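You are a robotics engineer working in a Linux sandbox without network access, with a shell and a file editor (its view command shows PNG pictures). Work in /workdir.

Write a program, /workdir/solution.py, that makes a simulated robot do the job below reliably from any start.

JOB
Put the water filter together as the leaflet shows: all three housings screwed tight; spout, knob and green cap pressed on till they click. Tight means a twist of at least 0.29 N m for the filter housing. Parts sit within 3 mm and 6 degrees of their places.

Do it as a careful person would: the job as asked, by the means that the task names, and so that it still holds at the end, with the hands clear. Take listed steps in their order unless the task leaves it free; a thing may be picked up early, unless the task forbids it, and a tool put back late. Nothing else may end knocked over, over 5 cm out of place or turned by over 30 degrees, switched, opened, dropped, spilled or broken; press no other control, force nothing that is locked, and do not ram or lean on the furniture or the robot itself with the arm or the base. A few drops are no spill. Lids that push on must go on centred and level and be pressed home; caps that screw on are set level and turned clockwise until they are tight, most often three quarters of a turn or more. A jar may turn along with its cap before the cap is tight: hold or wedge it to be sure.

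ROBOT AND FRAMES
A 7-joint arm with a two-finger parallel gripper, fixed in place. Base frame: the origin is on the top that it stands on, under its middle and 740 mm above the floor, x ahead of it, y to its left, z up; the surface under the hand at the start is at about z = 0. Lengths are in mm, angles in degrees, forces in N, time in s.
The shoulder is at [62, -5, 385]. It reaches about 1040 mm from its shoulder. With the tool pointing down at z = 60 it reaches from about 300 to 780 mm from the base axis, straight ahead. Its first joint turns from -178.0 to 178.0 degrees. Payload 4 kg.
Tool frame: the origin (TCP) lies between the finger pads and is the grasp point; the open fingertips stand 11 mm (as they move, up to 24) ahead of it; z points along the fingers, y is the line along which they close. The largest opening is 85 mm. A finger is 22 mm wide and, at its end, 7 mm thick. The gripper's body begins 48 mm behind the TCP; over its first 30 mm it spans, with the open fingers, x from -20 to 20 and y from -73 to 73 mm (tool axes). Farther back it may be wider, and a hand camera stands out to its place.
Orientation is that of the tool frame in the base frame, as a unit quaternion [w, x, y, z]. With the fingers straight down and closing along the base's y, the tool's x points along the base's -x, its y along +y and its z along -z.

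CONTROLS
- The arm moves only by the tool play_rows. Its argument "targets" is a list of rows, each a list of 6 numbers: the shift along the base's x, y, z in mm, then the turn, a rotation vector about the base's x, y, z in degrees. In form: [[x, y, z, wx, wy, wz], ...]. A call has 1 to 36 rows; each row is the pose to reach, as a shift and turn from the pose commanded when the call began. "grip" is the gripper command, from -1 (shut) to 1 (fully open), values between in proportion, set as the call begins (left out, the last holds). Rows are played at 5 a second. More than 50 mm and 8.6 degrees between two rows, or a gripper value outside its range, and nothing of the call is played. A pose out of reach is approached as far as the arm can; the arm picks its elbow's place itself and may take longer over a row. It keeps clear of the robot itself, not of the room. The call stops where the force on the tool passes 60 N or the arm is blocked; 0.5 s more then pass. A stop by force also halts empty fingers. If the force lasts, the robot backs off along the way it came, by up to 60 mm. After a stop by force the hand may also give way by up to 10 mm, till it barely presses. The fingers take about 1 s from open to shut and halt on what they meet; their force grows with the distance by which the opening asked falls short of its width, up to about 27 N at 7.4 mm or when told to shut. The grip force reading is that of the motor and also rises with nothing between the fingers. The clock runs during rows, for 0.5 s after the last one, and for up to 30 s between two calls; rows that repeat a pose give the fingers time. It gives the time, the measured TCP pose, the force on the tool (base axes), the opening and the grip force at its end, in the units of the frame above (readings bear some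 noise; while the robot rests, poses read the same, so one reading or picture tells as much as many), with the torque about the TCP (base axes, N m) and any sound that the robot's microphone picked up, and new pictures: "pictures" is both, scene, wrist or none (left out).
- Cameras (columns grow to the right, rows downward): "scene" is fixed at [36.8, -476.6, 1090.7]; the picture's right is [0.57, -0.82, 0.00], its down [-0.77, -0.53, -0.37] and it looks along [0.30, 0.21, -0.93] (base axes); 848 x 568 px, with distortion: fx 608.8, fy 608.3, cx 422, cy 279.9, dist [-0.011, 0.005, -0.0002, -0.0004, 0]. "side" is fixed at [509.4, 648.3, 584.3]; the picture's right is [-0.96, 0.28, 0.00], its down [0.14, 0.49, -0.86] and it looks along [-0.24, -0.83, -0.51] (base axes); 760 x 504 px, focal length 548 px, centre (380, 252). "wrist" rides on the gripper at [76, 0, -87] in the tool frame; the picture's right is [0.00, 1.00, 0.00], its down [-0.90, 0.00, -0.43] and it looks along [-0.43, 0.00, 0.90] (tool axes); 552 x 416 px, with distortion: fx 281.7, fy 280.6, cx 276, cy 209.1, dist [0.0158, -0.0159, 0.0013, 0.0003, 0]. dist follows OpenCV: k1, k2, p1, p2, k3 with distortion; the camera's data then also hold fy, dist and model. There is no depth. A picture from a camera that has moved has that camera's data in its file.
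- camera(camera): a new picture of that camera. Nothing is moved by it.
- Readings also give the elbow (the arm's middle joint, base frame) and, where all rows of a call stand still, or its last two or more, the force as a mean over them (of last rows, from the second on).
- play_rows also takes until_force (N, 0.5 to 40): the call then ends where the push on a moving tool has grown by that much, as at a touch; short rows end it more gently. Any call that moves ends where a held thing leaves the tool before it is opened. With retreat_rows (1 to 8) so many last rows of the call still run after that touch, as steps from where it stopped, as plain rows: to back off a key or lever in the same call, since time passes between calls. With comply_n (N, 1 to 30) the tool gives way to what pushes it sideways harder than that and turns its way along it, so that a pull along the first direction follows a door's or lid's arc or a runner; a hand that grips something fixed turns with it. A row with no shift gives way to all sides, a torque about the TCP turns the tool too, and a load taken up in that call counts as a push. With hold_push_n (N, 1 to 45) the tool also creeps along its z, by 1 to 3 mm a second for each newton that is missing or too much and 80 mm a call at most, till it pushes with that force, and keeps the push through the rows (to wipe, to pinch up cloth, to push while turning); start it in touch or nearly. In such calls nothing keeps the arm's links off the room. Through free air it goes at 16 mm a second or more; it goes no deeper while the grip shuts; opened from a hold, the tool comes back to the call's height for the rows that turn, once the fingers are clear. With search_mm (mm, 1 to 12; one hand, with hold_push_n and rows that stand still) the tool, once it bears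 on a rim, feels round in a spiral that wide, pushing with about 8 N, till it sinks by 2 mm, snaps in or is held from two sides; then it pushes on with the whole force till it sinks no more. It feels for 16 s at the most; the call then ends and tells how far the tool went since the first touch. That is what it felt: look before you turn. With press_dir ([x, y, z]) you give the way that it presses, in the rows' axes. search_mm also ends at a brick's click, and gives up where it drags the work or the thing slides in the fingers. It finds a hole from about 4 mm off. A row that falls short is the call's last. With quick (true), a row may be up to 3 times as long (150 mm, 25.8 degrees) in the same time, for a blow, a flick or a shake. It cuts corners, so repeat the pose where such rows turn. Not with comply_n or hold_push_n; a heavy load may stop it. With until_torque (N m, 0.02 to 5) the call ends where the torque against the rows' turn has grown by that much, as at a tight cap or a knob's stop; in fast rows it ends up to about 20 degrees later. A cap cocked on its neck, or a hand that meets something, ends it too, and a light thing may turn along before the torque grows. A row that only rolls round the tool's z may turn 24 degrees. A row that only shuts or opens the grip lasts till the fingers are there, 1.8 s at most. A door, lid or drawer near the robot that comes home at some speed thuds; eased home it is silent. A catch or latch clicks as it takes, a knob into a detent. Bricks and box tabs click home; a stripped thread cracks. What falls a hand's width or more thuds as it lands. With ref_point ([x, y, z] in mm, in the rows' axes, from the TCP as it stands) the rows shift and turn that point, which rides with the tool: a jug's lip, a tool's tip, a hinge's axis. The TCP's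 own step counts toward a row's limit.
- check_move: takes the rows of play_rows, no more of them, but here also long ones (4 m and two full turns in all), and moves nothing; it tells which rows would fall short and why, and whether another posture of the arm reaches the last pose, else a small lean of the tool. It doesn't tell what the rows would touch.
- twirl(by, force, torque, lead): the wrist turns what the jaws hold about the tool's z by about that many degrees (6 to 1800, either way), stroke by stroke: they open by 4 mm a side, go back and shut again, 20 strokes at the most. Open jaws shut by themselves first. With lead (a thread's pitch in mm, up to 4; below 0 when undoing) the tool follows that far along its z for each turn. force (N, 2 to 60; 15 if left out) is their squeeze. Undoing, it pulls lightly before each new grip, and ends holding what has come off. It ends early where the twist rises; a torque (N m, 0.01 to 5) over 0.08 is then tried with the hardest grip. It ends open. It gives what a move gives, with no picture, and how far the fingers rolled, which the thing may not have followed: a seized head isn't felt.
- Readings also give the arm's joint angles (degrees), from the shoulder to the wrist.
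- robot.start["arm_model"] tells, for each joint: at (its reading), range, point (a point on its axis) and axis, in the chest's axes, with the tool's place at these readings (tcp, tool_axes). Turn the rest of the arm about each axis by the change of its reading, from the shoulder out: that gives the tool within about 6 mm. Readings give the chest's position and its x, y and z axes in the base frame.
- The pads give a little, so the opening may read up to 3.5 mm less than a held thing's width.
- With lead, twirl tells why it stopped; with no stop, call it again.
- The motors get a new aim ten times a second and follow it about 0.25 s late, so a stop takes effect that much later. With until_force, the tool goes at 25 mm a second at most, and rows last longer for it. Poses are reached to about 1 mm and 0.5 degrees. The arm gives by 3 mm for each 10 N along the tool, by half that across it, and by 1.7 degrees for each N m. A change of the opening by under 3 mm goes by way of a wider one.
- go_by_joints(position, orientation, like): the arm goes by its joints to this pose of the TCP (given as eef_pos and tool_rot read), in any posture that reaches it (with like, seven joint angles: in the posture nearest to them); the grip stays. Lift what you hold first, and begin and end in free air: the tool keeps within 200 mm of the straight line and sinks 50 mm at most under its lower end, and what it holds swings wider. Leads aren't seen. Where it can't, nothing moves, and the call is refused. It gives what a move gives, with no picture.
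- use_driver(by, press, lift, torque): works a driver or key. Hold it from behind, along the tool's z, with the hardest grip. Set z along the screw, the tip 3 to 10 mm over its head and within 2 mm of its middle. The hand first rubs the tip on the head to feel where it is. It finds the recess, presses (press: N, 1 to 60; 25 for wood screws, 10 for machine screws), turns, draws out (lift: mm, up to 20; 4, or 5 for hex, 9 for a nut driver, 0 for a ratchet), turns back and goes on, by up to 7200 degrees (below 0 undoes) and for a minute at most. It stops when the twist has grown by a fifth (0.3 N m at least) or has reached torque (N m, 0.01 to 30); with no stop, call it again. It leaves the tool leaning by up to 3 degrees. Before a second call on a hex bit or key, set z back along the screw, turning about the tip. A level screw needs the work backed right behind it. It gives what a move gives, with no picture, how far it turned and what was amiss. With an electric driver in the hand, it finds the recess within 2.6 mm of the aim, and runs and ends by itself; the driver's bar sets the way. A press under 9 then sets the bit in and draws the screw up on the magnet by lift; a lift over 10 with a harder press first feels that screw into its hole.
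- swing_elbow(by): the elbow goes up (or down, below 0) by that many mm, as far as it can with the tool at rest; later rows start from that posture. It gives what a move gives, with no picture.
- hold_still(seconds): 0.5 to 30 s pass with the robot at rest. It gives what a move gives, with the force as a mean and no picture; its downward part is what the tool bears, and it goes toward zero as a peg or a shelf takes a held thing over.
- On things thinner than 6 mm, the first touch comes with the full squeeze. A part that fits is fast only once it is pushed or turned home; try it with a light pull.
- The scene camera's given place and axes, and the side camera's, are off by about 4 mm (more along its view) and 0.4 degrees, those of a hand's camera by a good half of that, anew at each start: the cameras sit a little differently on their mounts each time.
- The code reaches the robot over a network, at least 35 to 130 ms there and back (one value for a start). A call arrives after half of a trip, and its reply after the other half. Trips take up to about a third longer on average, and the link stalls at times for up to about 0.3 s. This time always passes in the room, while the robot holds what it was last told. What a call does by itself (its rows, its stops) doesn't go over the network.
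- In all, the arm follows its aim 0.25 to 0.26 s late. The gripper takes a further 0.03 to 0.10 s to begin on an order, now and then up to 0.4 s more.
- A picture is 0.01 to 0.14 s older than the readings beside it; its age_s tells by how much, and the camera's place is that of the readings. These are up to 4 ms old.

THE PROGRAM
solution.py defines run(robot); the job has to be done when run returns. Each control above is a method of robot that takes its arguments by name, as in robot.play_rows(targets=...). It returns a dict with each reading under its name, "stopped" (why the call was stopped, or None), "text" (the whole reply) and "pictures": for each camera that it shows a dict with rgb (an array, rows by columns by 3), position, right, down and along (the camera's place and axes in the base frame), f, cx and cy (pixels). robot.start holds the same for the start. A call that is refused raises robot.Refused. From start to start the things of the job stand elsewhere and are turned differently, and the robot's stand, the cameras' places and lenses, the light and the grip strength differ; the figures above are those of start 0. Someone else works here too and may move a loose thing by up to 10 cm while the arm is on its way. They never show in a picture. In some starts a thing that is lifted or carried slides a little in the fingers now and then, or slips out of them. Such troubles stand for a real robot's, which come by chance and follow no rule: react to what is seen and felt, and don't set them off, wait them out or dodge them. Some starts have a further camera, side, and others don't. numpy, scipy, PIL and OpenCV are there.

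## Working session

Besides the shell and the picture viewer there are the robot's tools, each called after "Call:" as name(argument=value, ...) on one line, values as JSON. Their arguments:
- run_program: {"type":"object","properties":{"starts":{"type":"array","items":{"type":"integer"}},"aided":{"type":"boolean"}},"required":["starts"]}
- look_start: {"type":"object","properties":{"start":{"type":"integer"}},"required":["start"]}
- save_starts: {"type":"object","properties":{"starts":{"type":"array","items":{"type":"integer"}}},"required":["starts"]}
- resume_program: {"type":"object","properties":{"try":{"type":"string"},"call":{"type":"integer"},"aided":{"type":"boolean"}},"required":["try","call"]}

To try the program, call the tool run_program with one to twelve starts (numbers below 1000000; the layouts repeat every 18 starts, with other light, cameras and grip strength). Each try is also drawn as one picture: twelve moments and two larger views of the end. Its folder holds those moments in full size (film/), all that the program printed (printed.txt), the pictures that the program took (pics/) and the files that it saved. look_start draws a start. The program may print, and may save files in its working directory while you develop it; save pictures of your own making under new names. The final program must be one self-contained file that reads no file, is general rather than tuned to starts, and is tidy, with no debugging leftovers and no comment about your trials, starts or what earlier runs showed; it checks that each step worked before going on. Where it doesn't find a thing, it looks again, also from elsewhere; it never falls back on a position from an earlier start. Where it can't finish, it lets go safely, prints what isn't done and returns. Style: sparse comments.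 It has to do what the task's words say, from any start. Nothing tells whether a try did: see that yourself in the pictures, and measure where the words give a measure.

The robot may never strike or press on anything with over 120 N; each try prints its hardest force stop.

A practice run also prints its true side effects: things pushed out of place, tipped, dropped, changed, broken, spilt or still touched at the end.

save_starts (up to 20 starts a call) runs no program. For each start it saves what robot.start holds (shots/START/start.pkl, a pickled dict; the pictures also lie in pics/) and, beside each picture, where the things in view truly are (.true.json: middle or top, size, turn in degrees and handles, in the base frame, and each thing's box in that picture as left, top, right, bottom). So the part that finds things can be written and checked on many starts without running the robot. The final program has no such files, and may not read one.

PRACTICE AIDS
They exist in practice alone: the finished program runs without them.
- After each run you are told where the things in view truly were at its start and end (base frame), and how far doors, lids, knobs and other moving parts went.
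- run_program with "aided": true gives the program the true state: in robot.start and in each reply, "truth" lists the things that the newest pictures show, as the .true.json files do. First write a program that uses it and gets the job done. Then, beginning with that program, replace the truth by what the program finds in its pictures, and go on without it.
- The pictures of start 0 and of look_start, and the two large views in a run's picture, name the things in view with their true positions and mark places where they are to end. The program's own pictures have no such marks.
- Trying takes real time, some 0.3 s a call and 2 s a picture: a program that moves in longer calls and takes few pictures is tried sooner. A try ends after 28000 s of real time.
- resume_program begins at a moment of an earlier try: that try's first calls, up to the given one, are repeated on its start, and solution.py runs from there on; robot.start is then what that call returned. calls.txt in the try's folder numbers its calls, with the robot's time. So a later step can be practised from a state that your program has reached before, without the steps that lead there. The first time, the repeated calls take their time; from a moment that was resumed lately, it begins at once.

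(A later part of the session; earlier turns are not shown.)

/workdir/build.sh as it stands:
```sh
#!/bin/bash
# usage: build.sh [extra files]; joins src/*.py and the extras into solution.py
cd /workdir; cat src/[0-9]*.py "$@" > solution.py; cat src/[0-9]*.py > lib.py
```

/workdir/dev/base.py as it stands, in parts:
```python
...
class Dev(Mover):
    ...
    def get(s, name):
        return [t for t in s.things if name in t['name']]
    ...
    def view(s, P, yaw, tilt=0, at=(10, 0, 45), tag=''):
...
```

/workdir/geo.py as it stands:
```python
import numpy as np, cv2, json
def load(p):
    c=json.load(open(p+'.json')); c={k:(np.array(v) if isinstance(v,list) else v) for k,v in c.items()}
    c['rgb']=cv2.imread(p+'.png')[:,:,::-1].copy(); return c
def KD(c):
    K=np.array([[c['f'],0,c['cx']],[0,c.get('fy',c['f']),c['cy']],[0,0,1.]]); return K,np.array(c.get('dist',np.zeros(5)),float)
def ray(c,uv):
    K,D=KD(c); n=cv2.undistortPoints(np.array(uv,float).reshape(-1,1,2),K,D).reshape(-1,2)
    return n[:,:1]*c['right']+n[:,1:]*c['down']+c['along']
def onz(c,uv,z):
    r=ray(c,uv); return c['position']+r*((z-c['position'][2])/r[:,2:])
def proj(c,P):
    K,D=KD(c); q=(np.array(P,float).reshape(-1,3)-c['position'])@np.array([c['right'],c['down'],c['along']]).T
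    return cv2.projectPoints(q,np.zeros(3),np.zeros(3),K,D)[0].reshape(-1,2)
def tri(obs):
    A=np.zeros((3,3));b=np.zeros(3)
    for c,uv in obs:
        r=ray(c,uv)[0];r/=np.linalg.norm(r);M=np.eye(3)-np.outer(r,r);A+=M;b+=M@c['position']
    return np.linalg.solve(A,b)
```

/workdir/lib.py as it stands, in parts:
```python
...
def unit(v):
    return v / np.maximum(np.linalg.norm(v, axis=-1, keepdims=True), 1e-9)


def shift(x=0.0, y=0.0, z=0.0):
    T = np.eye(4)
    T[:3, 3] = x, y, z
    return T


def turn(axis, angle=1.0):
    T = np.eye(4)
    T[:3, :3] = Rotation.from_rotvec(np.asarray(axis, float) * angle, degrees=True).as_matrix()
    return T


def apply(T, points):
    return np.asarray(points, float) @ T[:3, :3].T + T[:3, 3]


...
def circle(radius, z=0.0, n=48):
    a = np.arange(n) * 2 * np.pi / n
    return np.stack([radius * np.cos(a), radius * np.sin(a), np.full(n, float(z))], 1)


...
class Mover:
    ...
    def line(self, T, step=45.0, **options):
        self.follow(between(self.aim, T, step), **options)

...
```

View /workdir/pics/b.png

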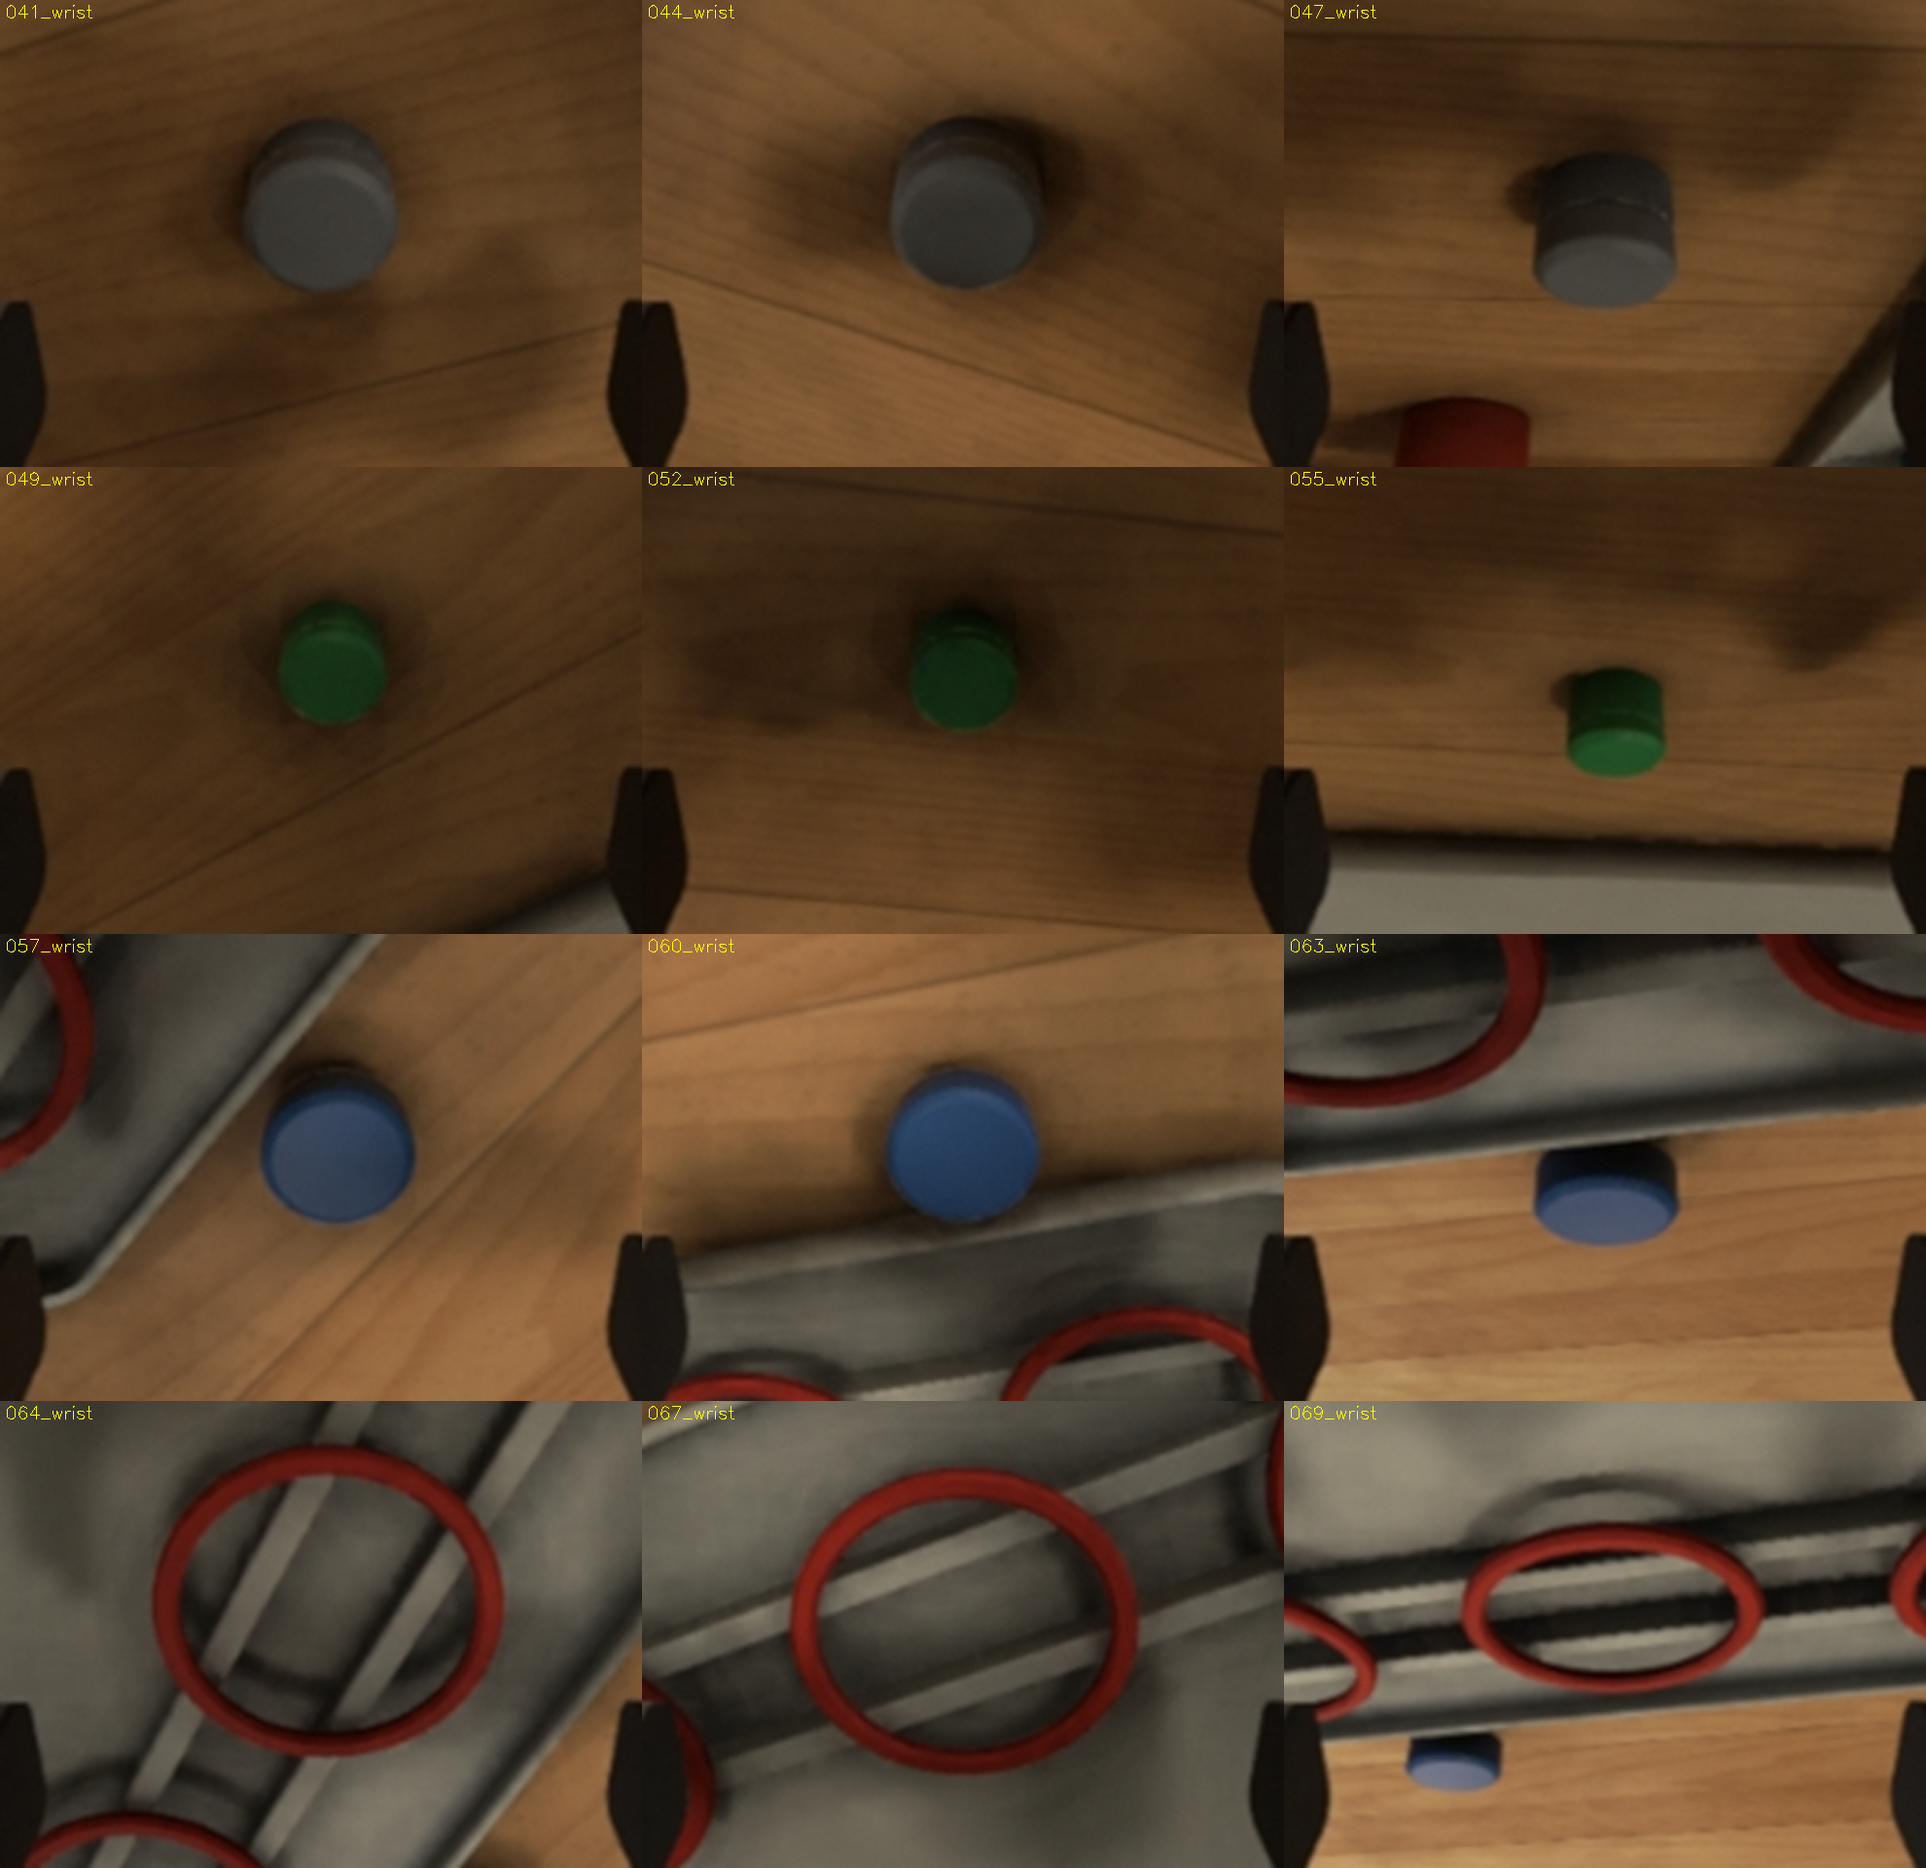

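View /workdir/pics/a.png

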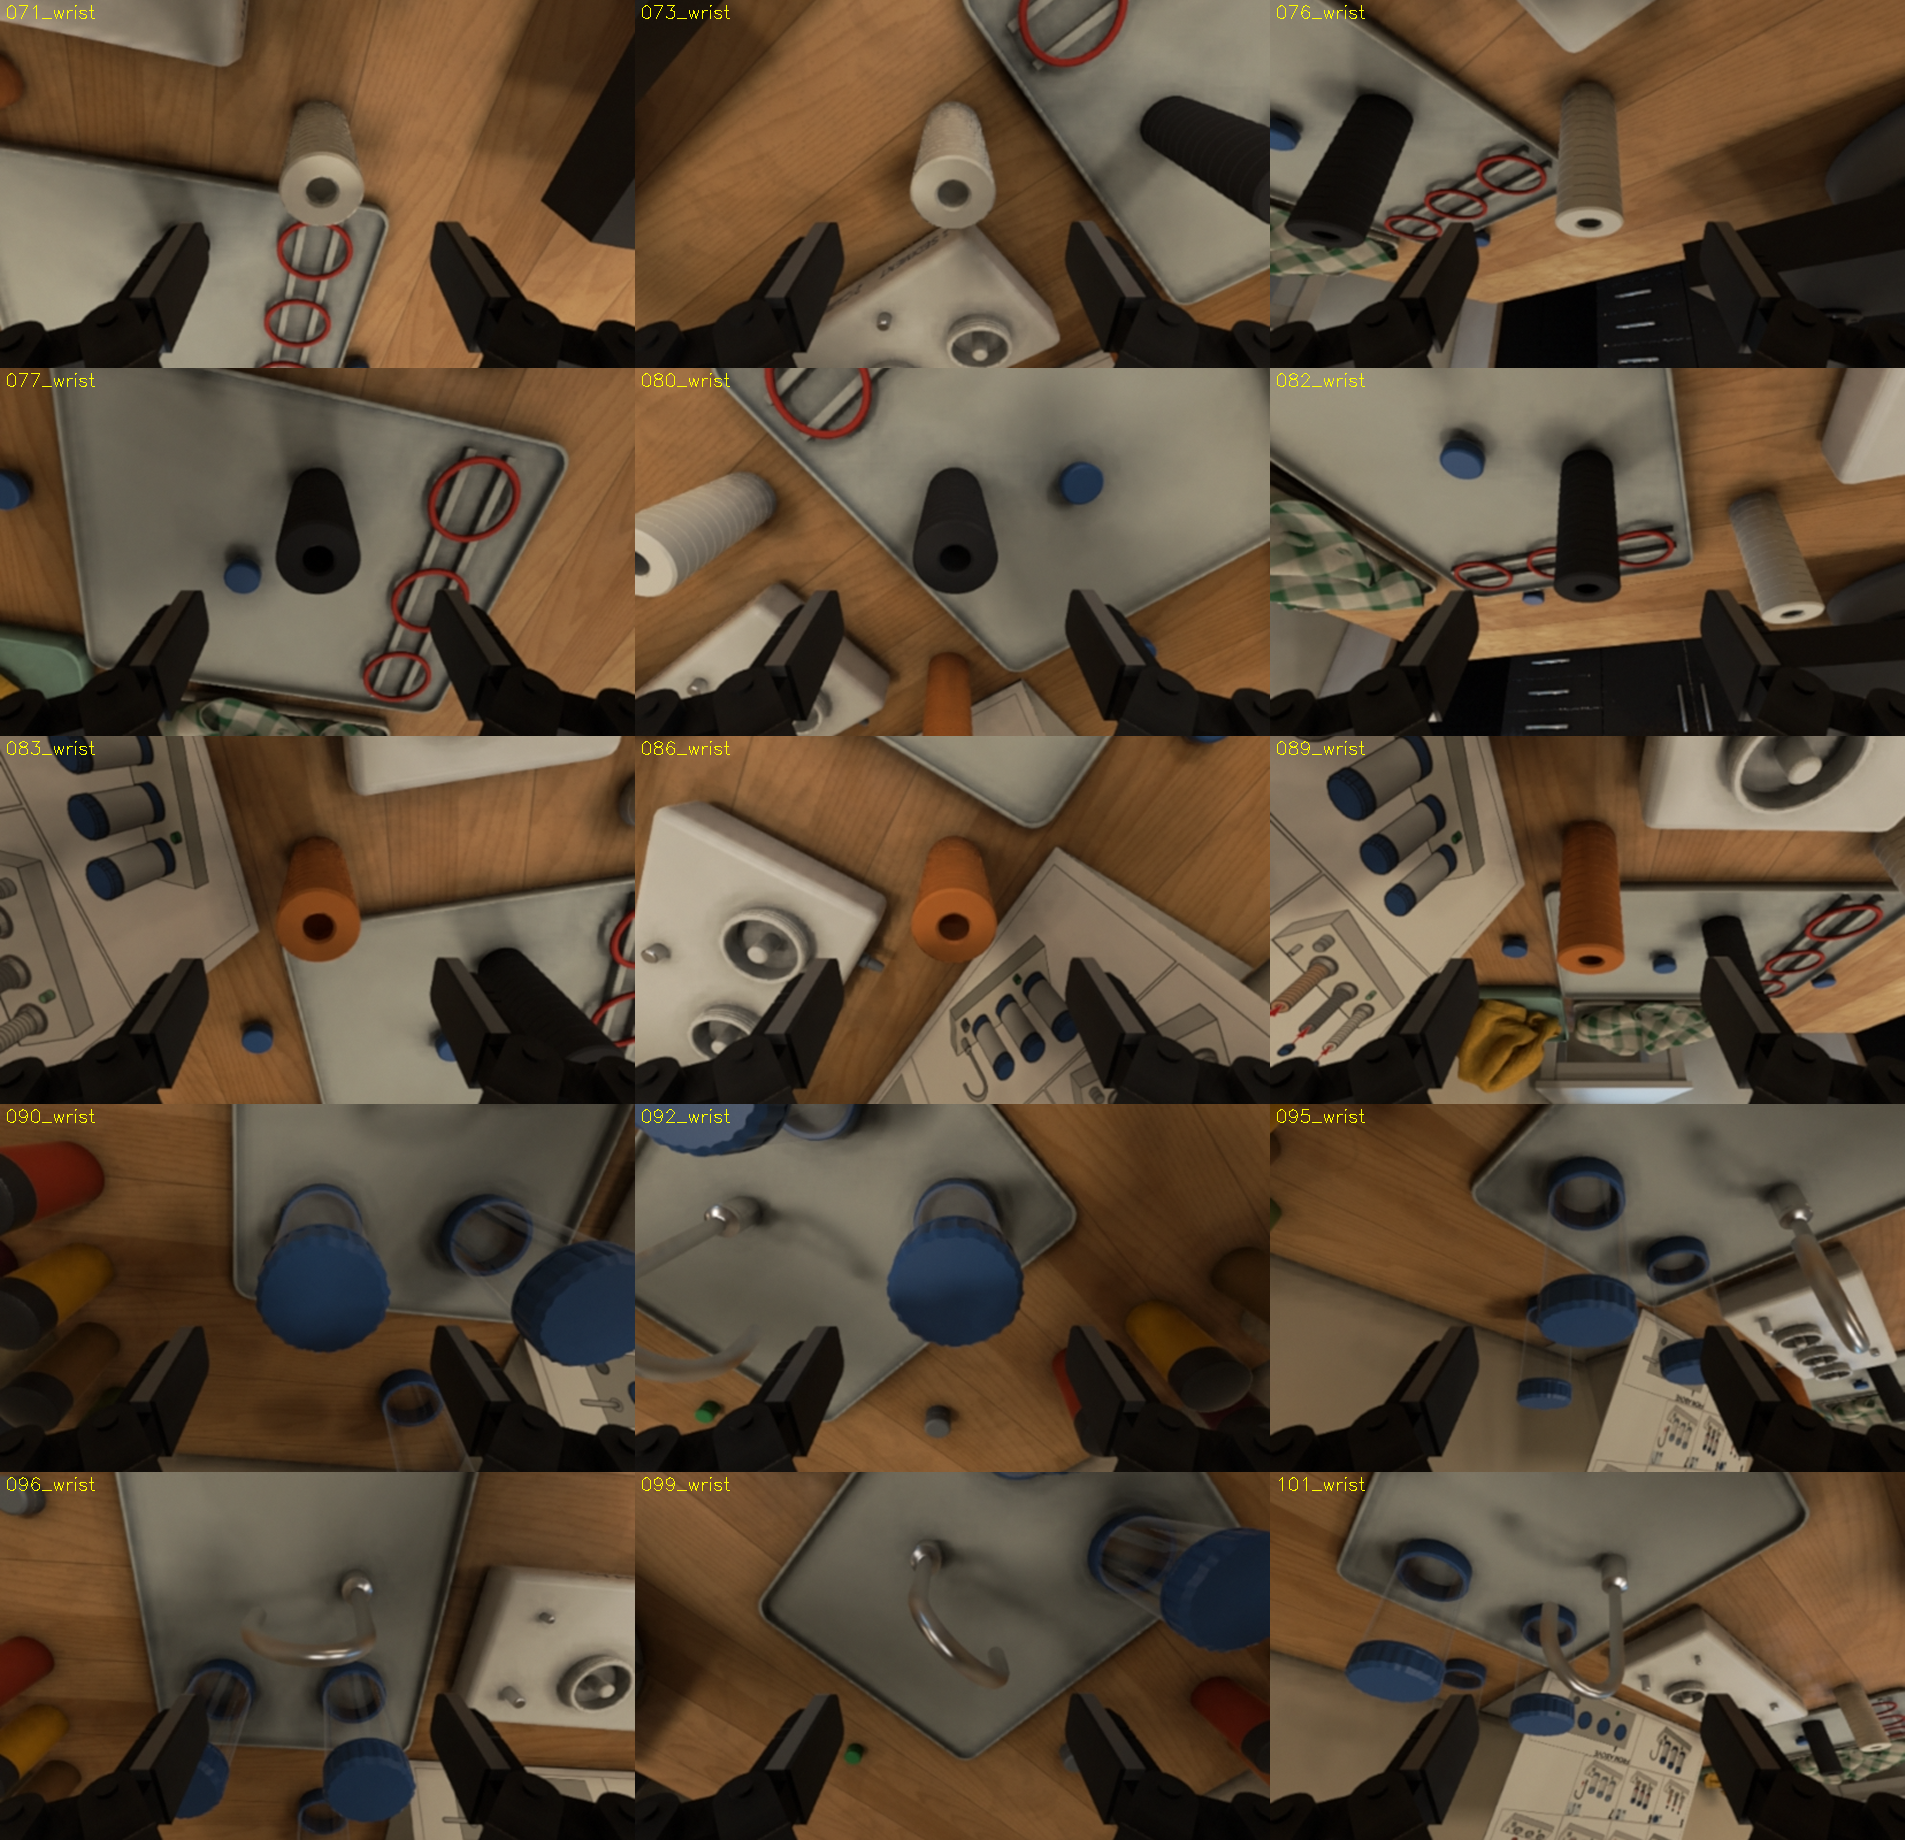

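```bash
cd /workdir; cat > t4.py <<'E'
from lib import *
import geo,glob
fs=sorted(glob.glob('runs/005_start5/pics/*wrist.png'))[1:16]
B=shift(360,31)@turn(Z,-91)
out=[]
for z in (36,40,44,50,54,58):
    A,C=np.meshgrid(np.arange(-170,170,.35),np.arange(80,-85,-.35))
    P=apply(B,np.stack([A.ravel(),C.ravel(),np.full(A.size,z)],1));ims=[]
    for f in fs:
        c=geo.load(f[:-4]);uv=geo.proj(c,P).reshape(*A.shape,2).astype(np.float32)
        im=cv2.remap(c['rgb'][:,:,::-1],uv[...,0],uv[...,1],cv2.INTER_LINEAR).astype(float)
        ok=(uv[...,0]>0)&(uv[...,0]<551)&(uv[...,1]>0)&(uv[...,1]<330)&(im.max(2)>30)
        im[~ok]=np.nan;ims.append(im)
    im=np.nan_to_num(np.nanmean(ims,0)*1.4).clip(0,255).astype(np.uint8)
    for a in range(-150,151,50): cv2.line(im,(int((a+170)/.35),0),(int((a+170)/.35),12),(0,255,255),1)
    cv2.putText(im,str(z),(5,30),0,1,(0,255,255),2)
    out.append(im)
cv2.imwrite('pics/a.png',np.vstack([np.hstack(out[i:i+2]) for i in (0,2,4)]))
E
python3 t4.py 2>/dev/null
```

```text
(no output)
```

View /workdir/pics/a.png

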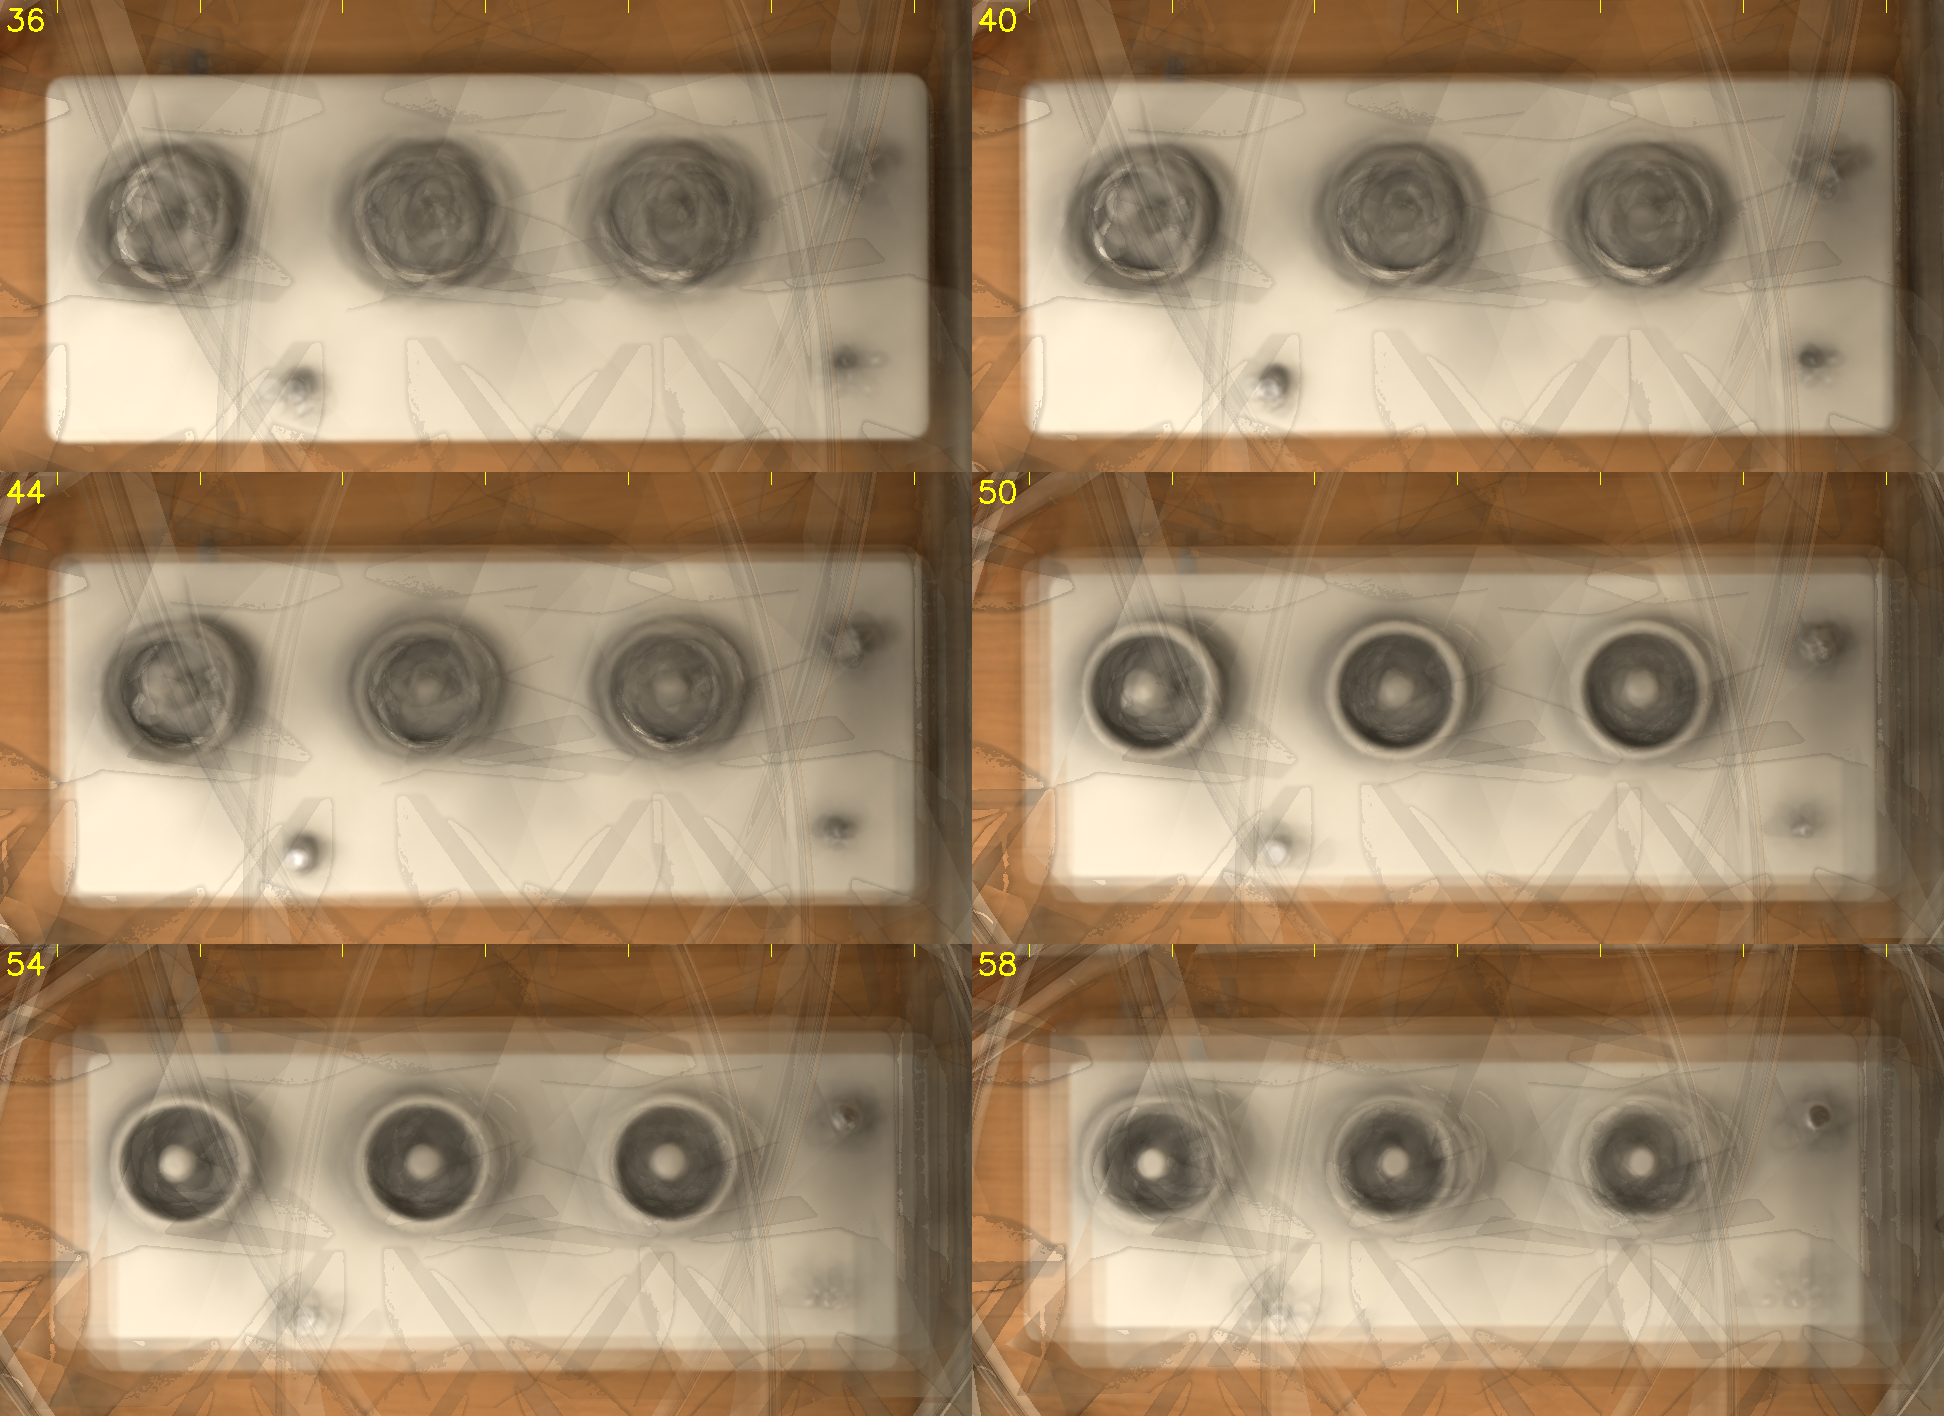

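```bash
cd /workdir; cat > src/50_view.py <<'E'

# ---------------------------------------------------------------- pictures

class View:
    """A picture with its camera; a wrist picture also knows where the hand was."""

    def __init__(self, picture):
        self.rgb = picture['rgb'].astype(np.float32)
        self.given = shift(*picture['position'])
        self.given[:3, :3] = Rotation.from_matrix(
            np.transpose([picture['right'], picture['down'], picture['along']])).as_matrix()
        self.T = self.given
        self.focal = np.array([picture['f'], picture.get('fy', picture['f'])])
        self.centre = np.array([picture['cx'], picture['cy']]) - 0.5
        self.dist = np.array(picture.get('dist', np.zeros(5)), float)
        self.hidden = np.zeros(self.rgb.shape[:2], np.uint8)
        self.channels = {}

    def project(self, points, T=None):
        T = self.T if T is None else T
        p = (np.asarray(points, float) - T[:3, 3]) @ T[:3, :3]
        depth = np.maximum(p[..., 2], 5)
        x, y = np.clip(p[..., 0] / depth, -30, 30), np.clip(p[..., 1] / depth, -30, 30)
        k1, k2, p1, p2, k3 = self.dist
        r2 = np.minimum(x * x + y * y, 2)
        gain = 1 + r2 * (k1 + r2 * (k2 + r2 * k3))
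        bent = np.stack([x * gain + 2 * p1 * x * y + p2 * (r2 + 2 * x * x),
                         y * gain + 2 * p2 * x * y + p1 * (r2 + 2 * y * y)], -1)
        return bent * self.focal + self.centre

    def rays(self, pixels):
        K = np.array([[self.focal[0], 0, self.centre[0]], [0, self.focal[1], self.centre[1]], [0, 0, 1]])
        flat = cv2.undistortPoints(np.array(pixels, float).reshape(-1, 1, 2), K, self.dist)[:, 0]
        return np.c_[flat, np.ones(len(flat))] @ self.T[:3, :3].T

    def on_level(self, pixels, z):
        rays = self.rays(pixels)
        return self.T[:3, 3] + rays * (z - self.T[2, 3]) / np.minimum(rays[:, 2:], -1e-3)

    def channel(self, name):
        if name not in self.channels:
            self.channels[name] = CHANNELS[name](cv2.GaussianBlur(self.rgb, (0, 0), 0.6)).astype(np.float32)
        return self.channels[name]


def sample(image, pixels, outside=0):
    pixels = np.asarray(pixels, np.float32)
    grid = pixels.reshape(len(pixels), -1, 2)
    values = cv2.remap(image, grid[..., 0], grid[..., 1], cv2.INTER_LINEAR, borderValue=(outside,) * 3)
    return values.reshape(pixels.shape[:-1] + image.shape[2:])


def ratio(a, b):
    return (a - b) / (a + b + 12)


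CHANNELS = {
    'pale': lambda c: ratio(c[..., 2], c[..., 0]),
    'dark': lambda c: -np.log(c.mean(2) + 15) / 2,
    'light': lambda c: np.log(c.mean(2) + 15) / 2,
    'colour': lambda c: c / 100,
}


def outline(view, T, cloud, spacing=2.5):
    """Points of a convex cloud's silhouette (in its own frame), with their outward normals in the picture."""
    pixels = view.project(apply(T, cloud))
    order = cv2.convexHull(pixels.astype(np.float32), returnPoints=False)[:, 0]
    order = np.append(order, order[0])
    steps = np.diff(pixels[order], axis=0)
    along = np.append(0, np.cumsum(np.linalg.norm(steps, axis=1) + 1e-9))
    marks = np.arange(0, along[-1], max(spacing, along[-1] / 600))
    points = np.stack([np.interp(marks, along, cloud[order, k]) for k in range(3)], 1)
    tangent = unit(steps[np.searchsorted(along, marks, 'right') - 1])
    return points, np.stack([tangent[:, 1], -tangent[:, 0]], 1)


def find_edges(view, pixels, normals, channel, reach):
    """Where the channel falls most steeply along each normal: the offset in pixels and the fall."""
    s = np.arange(-reach - 1.5, reach + 1.6, 0.5)
    lines = pixels[:, None] + s[:, None] * normals[:, None]
    profile = sample(view.channel(channel), lines)
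    fall = profile[:, :-4] - profile[:, 4:]
    if fall.ndim == 3:
        fall = np.linalg.norm(fall, axis=2)
    s = s[2:-2]
    peak = (fall[:, 1:-1] >= fall[:, :-2]) & (fall[:, 1:-1] >= fall[:, 2:])
    k = (fall[:, 1:-1] * peak * (1 - 0.4 * (s[1:-1] / reach) ** 2)).argmax(1)
    rows = np.arange(len(k))
    a, b, c = fall[rows, k], fall[rows, k + 1], fall[rows, k + 2]
    offset = s[k + 1] + 0.25 * np.clip((c - a) / np.maximum(2 * b - a - c, 1e-6), -1, 1)
    near = np.abs(np.arange(-reach - 1.5, reach + 1.6, 0.5) - offset[:, None]) <= 2
    hidden = (sample(view.hidden, lines, 255) * near).any(1)
    return offset, np.where(hidden, np.nan, b * peak[rows, k])

E
./build.sh; cat > dev/util.py <<'E'
import sys; sys.path.insert(0,'/workdir')
from lib import *
import geo, glob, json
def V(f):
    return View(geo.load(f[:-4] if f.endswith('.png') else f))
def draw(view, pts, col=(0,255,255), im=None, scale=2):
    if im is None: im=cv2.resize(view.rgb[:,:,::-1].astype(np.uint8),None,fx=scale,fy=scale,interpolation=cv2.INTER_CUBIC)
    for p in pts:
        if np.isfinite(p).all() and np.abs(p).max()<5000: cv2.circle(im,tuple(np.round(((p+.5)*scale-.5)*16).astype(int).tolist()),12,col,-1,cv2.LINE_AA,4)
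    return im
def tile(ims,cols,out='/workdir/pics/a.png'):
    h=max(i.shape[0] for i in ims);w=max(i.shape[1] for i in ims)
    ims=[cv2.copyMakeBorder(i,0,h-i.shape[0],0,w-i.shape[1],0) for i in ims]
    while len(ims)%cols: ims.append(ims[0]*0)
    cv2.imwrite(out,np.vstack([np.hstack(ims[i:i+cols]) for i in range(0,len(ims),cols)]))
E
cat > t5.py <<'E'
from dev.util import *
fs=sorted(glob.glob('runs/005_start5/pics/*wrist.png'))[1:20]
views=[V(f) for f in fs]
for v in views:
    m=(v.rgb.max(2)<48).astype(np.uint8); m[:240]=0
    f=np.zeros_like(m); cv2.fillPoly(f,[np.array(p) for p in ([(155,248),(182,248),(188,285),(160,360),(200,416),(0,416),(0,330),(100,310)],[(405,248),(372,248),(368,285),(395,360),(360,416),(552,416),(552,330),(460,310)],[(0,385),(552,385),(552,416),(0,416)])],1)
    v.hidden=cv2.dilate(f,np.ones((7,7),np.uint8))*255
names='bx by byaw L W H r n0 n1 n2 ny nr nz sr sz cx cy cz rx ry rz df'.split()
x0=np.array([350.,31,-91,155,65,38,4,-108,-22,64,14,20.5,51,5,58,0,0,0,0,0,0,0])
def sphere_cloud():
    return np.vstack([circle(np.cos(a),np.sin(a),32) for a in np.radians(np.arange(-0,91,10))])
S=sphere_cloud()
def clouds(x):
    p=dict(zip(names,x))
    body=np.vstack([S*p['r']+[sx*(p['L']-p['r']),sy*(p['W']-p['r']),p['H']-p['r']] for sx in(-1,1) for sy in (-1,1)]+[S*[1,1,-1]*p['r']+[sx*(p['L']-p['r']),sy*(p['W']-p['r']),p['r']] for sx in(-1,1) for sy in (-1,1)])
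    out=[(body,'pale')]
    for k in ('n0','n1','n2'):
        out.append((circle(p['nr'],p['nz'],96)+[p[k],p['ny'],0],'dark'))
        out.append((circle(p['sr'],p['sz'],48)+[p[k],p['ny'],0],'light'))
    return out
def base(x): return shift(x[0],x[1])@turn(Z,x[2])
def cam(x): return shift(*x[15:18])@turn(x[18:21])
def obs(x,reach):
    O=[]
    for vi,v in enumerate(views):
        v.T=v.given@cam(x)
        for ci,(c,ch) in enumerate(clouds(x)):
            px=v.project(apply(base(x),c))
            if ci and not((px>0)&(px<[552,416])).all(1).any(): continue
            if ci and vi>=15 and ch=='dark': continue
            order=cv2.convexHull(px.astype(np.float32),returnPoints=False)[:,0]; order=np.append(order,order[0])
            st=np.diff(px[order],axis=0);al=np.append(0,np.cumsum(np.linalg.norm(st,axis=1)+1e-9));mk=np.arange(0,al[-1],max(2.5 if ci else 5,al[-1]/1500))
            j=np.searchsorted(al,mk,'right')-1;w=((mk-al[j])/(al[j+1]-al[j]))[:,None]
            P=c[order[j]]*(1-w)+c[order[j+1]]*w;t=unit(st[j]);n=np.stack([t[:,1],-t[:,0]],1)
            uv=v.project(apply(base(x),P));off,s=find_edges(v,uv,n,ch,reach)
            ok=(s>(.08 if ci else .08))&(((apply(base(x),c)-v.T[:3,3])@v.T[:3,2]).min()>10)
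            if ok.sum()>3: O.append((vi,ci,order[j][ok],order[j+1][ok],w[ok],n[ok],(uv+off[:,None]*n)[ok]))
    return O
def res(x,O,per=None):
    C=clouds(x);B=base(x);K=cam(x);out=[]
    for vi,ci,a,b,w,n,m in O:
        c=C[ci][0];v=views[vi];T=v.given@K
        if per is not None: T=shift(*per[vi][:3])@T
        uv=v.project(apply(B,c[a]*(1-w)+c[b]*w),T);uv=(uv-v.centre)*(1+x[21]/100)+v.centre
        out.append(((uv-m)*n).sum(1))
    return out
x=x0.copy()
for it,reach in enumerate((9,6,4,3,2.5,2.5)):
    O=obs(x,reach)
    free=[0,1,2,15,16,17,18,19,20] if it<2 else list(range(21))
    def f(d):
        y=x.copy();y[free]=d;return np.concatenate(res(y,O))
    s=least_squares(f,x[free],loss='cauchy',f_scale=max(.4,reach/6),diff_step=None);x[free]=s.x
    print(reach,np.median(np.abs(s.fun)),len(s.fun),dict(zip(names,np.round(x,2).tolist())))
R=res(x,O)
for vi in range(len(views)):
    idx=[i for i,o in enumerate(O) if o[0]==vi]
    if not idx: continue
    def g(d):
        per={vi:d};return np.concatenate(res(x,[O[i] for i in idx],per))
    s=least_squares(g,np.zeros(3),loss='cauchy',f_scale=.4)
    print(vi,np.round(np.median(np.abs(np.concatenate([R[i] for i in idx]))),2),np.round(np.median(np.abs(s.fun)),2),np.round(s.x,2))
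np.save('dev/ba5.npy',x)
ims=[]
for vi in (0,3,7,10,13,16):
    v=views[vi];im=None
    for o,r in zip(O,R):
        if o[0]==vi: im=draw(v,o[6][np.abs(r)<.6],(0,255,0),im,1.75);im=draw(v,o[6][np.abs(r)>=.6],(0,0,255),im,1.75)
    if im is not None: ims.append(im)
tile(ims,2)
E
python3 t5.py
```

```text
9 0.46085692895364083 6740 {'bx': 349.79, 'by': 30.95, 'byaw': -90.88, 'L': 155.0, 'W': 65.0, 'H': 38.0, 'r': 4.0, 'n0': -108.0, 'n1': -22.0, 'n2': 64.0, 'ny': 14.0, 'nr': 20.5, 'nz': 51.0, 'sr': 5.0, 'sz': 58.0, 'cx': -0.1, 'cy': -0.64, 'cz': -0.57, 'rx': -0.01, 'ry': -0.21, 'rz': 0.09, 'df': 0.0}
6 0.4455214500026918 6687 {'bx': 349.79, 'by': 30.97, 'byaw': -90.88, 'L': 155.0, 'W': 65.0, 'H': 38.0, 'r': 4.0, 'n0': -108.0, 'n1': -22.0, 'n2': 64.0, 'ny': 14.0, 'nr': 20.5, 'nz': 51.0, 'sr': 5.0, 'sz': 58.0, 'cx': -0.11, 'cy': -0.77, 'cz': -0.59, 'rx': -0.05, 'ry': -0.21, 'rz': 0.09, 'df': 0.0}
4 0.2418635570701344 6575 {'bx': 349.82, 'by': 30.82, 'byaw': -90.88, 'L': 155.27, 'W': 65.21, 'H': 41.09, 'r': 7.97, 'n0': -108.2, 'n1': -22.09, 'n2': 63.92, 'ny': 13.88, 'nr': 20.36, 'nz': 52.46, 'sr': 5.44, 'sz': 57.02, 'cx': -0.06, 'cy': -0.42, 'cz': -1.36, 'rx': -0.09, 'ry': -0.23, 'rz': 0.09, 'df': 0.0}
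3 0.24345439789709755 6603 {'bx': 349.82, 'by': 30.82, 'byaw': -90.88, 'L': 155.27, 'W': 65.23, 'H': 41.14, 'r': 8.03, 'n0': -108.2, 'n1': -22.08, 'n2': 63.93, 'ny': 13.89, 'nr': 20.36, 'nz': 52.5, 'sr': 5.54, 'sz': 56.99, 'cx': -0.08, 'cy': -0.38, 'cz': -1.41, 'rx': -0.08, 'ry': -0.22, 'rz': 0.1, 'df': 0.0}
2.5 0.24013212487587587 6580 {'bx': 349.82, 'by': 30.83, 'byaw': -90.88, 'L': 155.27, 'W': 65.22, 'H': 41.06, 'r': 7.94, 'n0': -108.2, 'n1': -22.08, 'n2': 63.94, 'ny': 13.9, 'nr': 20.36, 'nz': 52.46, 'sr': 5.54, 'sz': 56.95, 'cx': -0.09, 'cy': -0.39, 'cz': -1.38, 'rx': -0.08, 'ry': -0.22, 'rz': 0.1, 'df': 0.0}
2.5 0.2421274175167144 6581 {'bx': 349.82, 'by': 30.83, 'byaw': -90.88, 'L': 155.27, 'W': 65.22, 'H': 41.05, 'r': 7.95, 'n0': -108.2, 'n1': -22.08, 'n2': 63.94, 'ny': 13.89, 'nr': 20.36, 'nz': 52.45, 'sr': 5.54, 'sz': 56.93, 'cx': -0.09, 'cy': -0.4, 'cz': -1.37, 'rx': -0.08, 'ry': -0.22, 'rz': 0.1, 'df': 0.0}
0 0.15 0.16 [-0.02 -0.08  0.01]
1 0.19 0.16 [ 0.05 -0.09  0.02]
2 0.25 0.18 [-0.12 -0.07  0.01]
3 0.24 0.18 [ 0.06  0.13 -0.06]
4 0.29 0.16 [-0.    0.05  0.26]
5 0.22 0.15 [-0.09 -0.07  0.15]
6 0.31 0.26 [ 0.03  0.12 -0.1 ]
7 0.28 0.22 [-0.13  0.02 -0.07]
8 0.27 0.19 [-0.16 -0.17 -0.19]
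9 0.19 0.17 [0.06 0.06 0.04]
10 0.13 0.13 [-0.01  0.04 -0.06]
11 0.32 0.2 [ 0.03 -0.03 -0.24]
12 0.37 0.2 [ 0.11  0.21 -0.19]
13 0.21 0.19 [-0.08 -0.02  0.04]
14 0.17 0.13 [-0.01 -0.05  0.11]
15 0.29 0.15 [-0.26  0.09  0.33]
16 0.31 0.22 [ 0.22 -0.44 -0.24]
17 0.72 0.35 [-0.27  0.02 -0.04]
18 0.31 0.25 [-0.04  0.02  0.25]
```

```bash
cd /workdir; cat > t6.py <<'E'
from dev.util import *
x=np.load('dev/ba5.npy');B=shift(x[0],x[1])@turn(Z,x[2]);K=shift(*x[15:18])@turn(x[18:21])
fs=sorted(glob.glob('runs/005_start5/pics/*wrist.png'))[1:20]
views=[V(f) for f in fs]
for v in views: v.T=v.given@K
ims=[]
for c in ((126,30),(120,-34),(-65,-44),(64,14)):
    row=[];P0=apply(B,(*c,48))
    cand=[]
    for v in views:
        uv=v.project(P0);d=P0-v.T[:3,3]
        if 30<uv[0]<520 and 20<uv[1]<(330 if 200<uv[0]<360 else 240) and d@v.T[:3,2]>0: cand.append((np.linalg.norm(d)/max(np.hypot(*d[:2])/np.linalg.norm(d),.1),v))
    for _,v in sorted(cand,key=lambda a:a[0])[:5]:
        d=P0-v.T[:3,3];s=unit(np.cross(d,Z));w=1 if c[0]!=64 else 2
        A,H=np.meshgrid(np.arange(-15,15,.08)*w,49+np.arange(15,-15,-.08)*w)
        P=apply(B,(*c,0))+A[...,None]*s+H[...,None]*Z
        im=sample(v.rgb,v.project(P))[:,:,::-1];im=(im/im.max()*255).astype(np.uint8)
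        for z in range(40,61,5): cv2.line(im,(0,int((15-(z-49)/w)/.08)),(25,int((15-(z-49)/w)/.08)),(0,0,255),1);cv2.line(im,(180,int((15-(z-49)/w)/.08)),(195,int((15-(z-49)/w)/.08)),(0,0,255),1)
        for a in range(-25,26,5): cv2.line(im,(int((a/w+15)/.08),0),(int((a/w+15)/.08),375 if a in(0,) else 30),(0,255,255),1)
        cv2.putText(im,f'{np.round(B[:3,:3].T@s,1)[:2]} el{np.degrees(np.arctan2(-d[2],np.hypot(*d[:2]))):.0f}',(5,365),0,.6,(0,0,255),2)
        row.append(im)
    ims+=row+[row[0]*0]*(5-len(row))
tile(ims,5)
E
python3 t6.py
```

```text
(no output)
```

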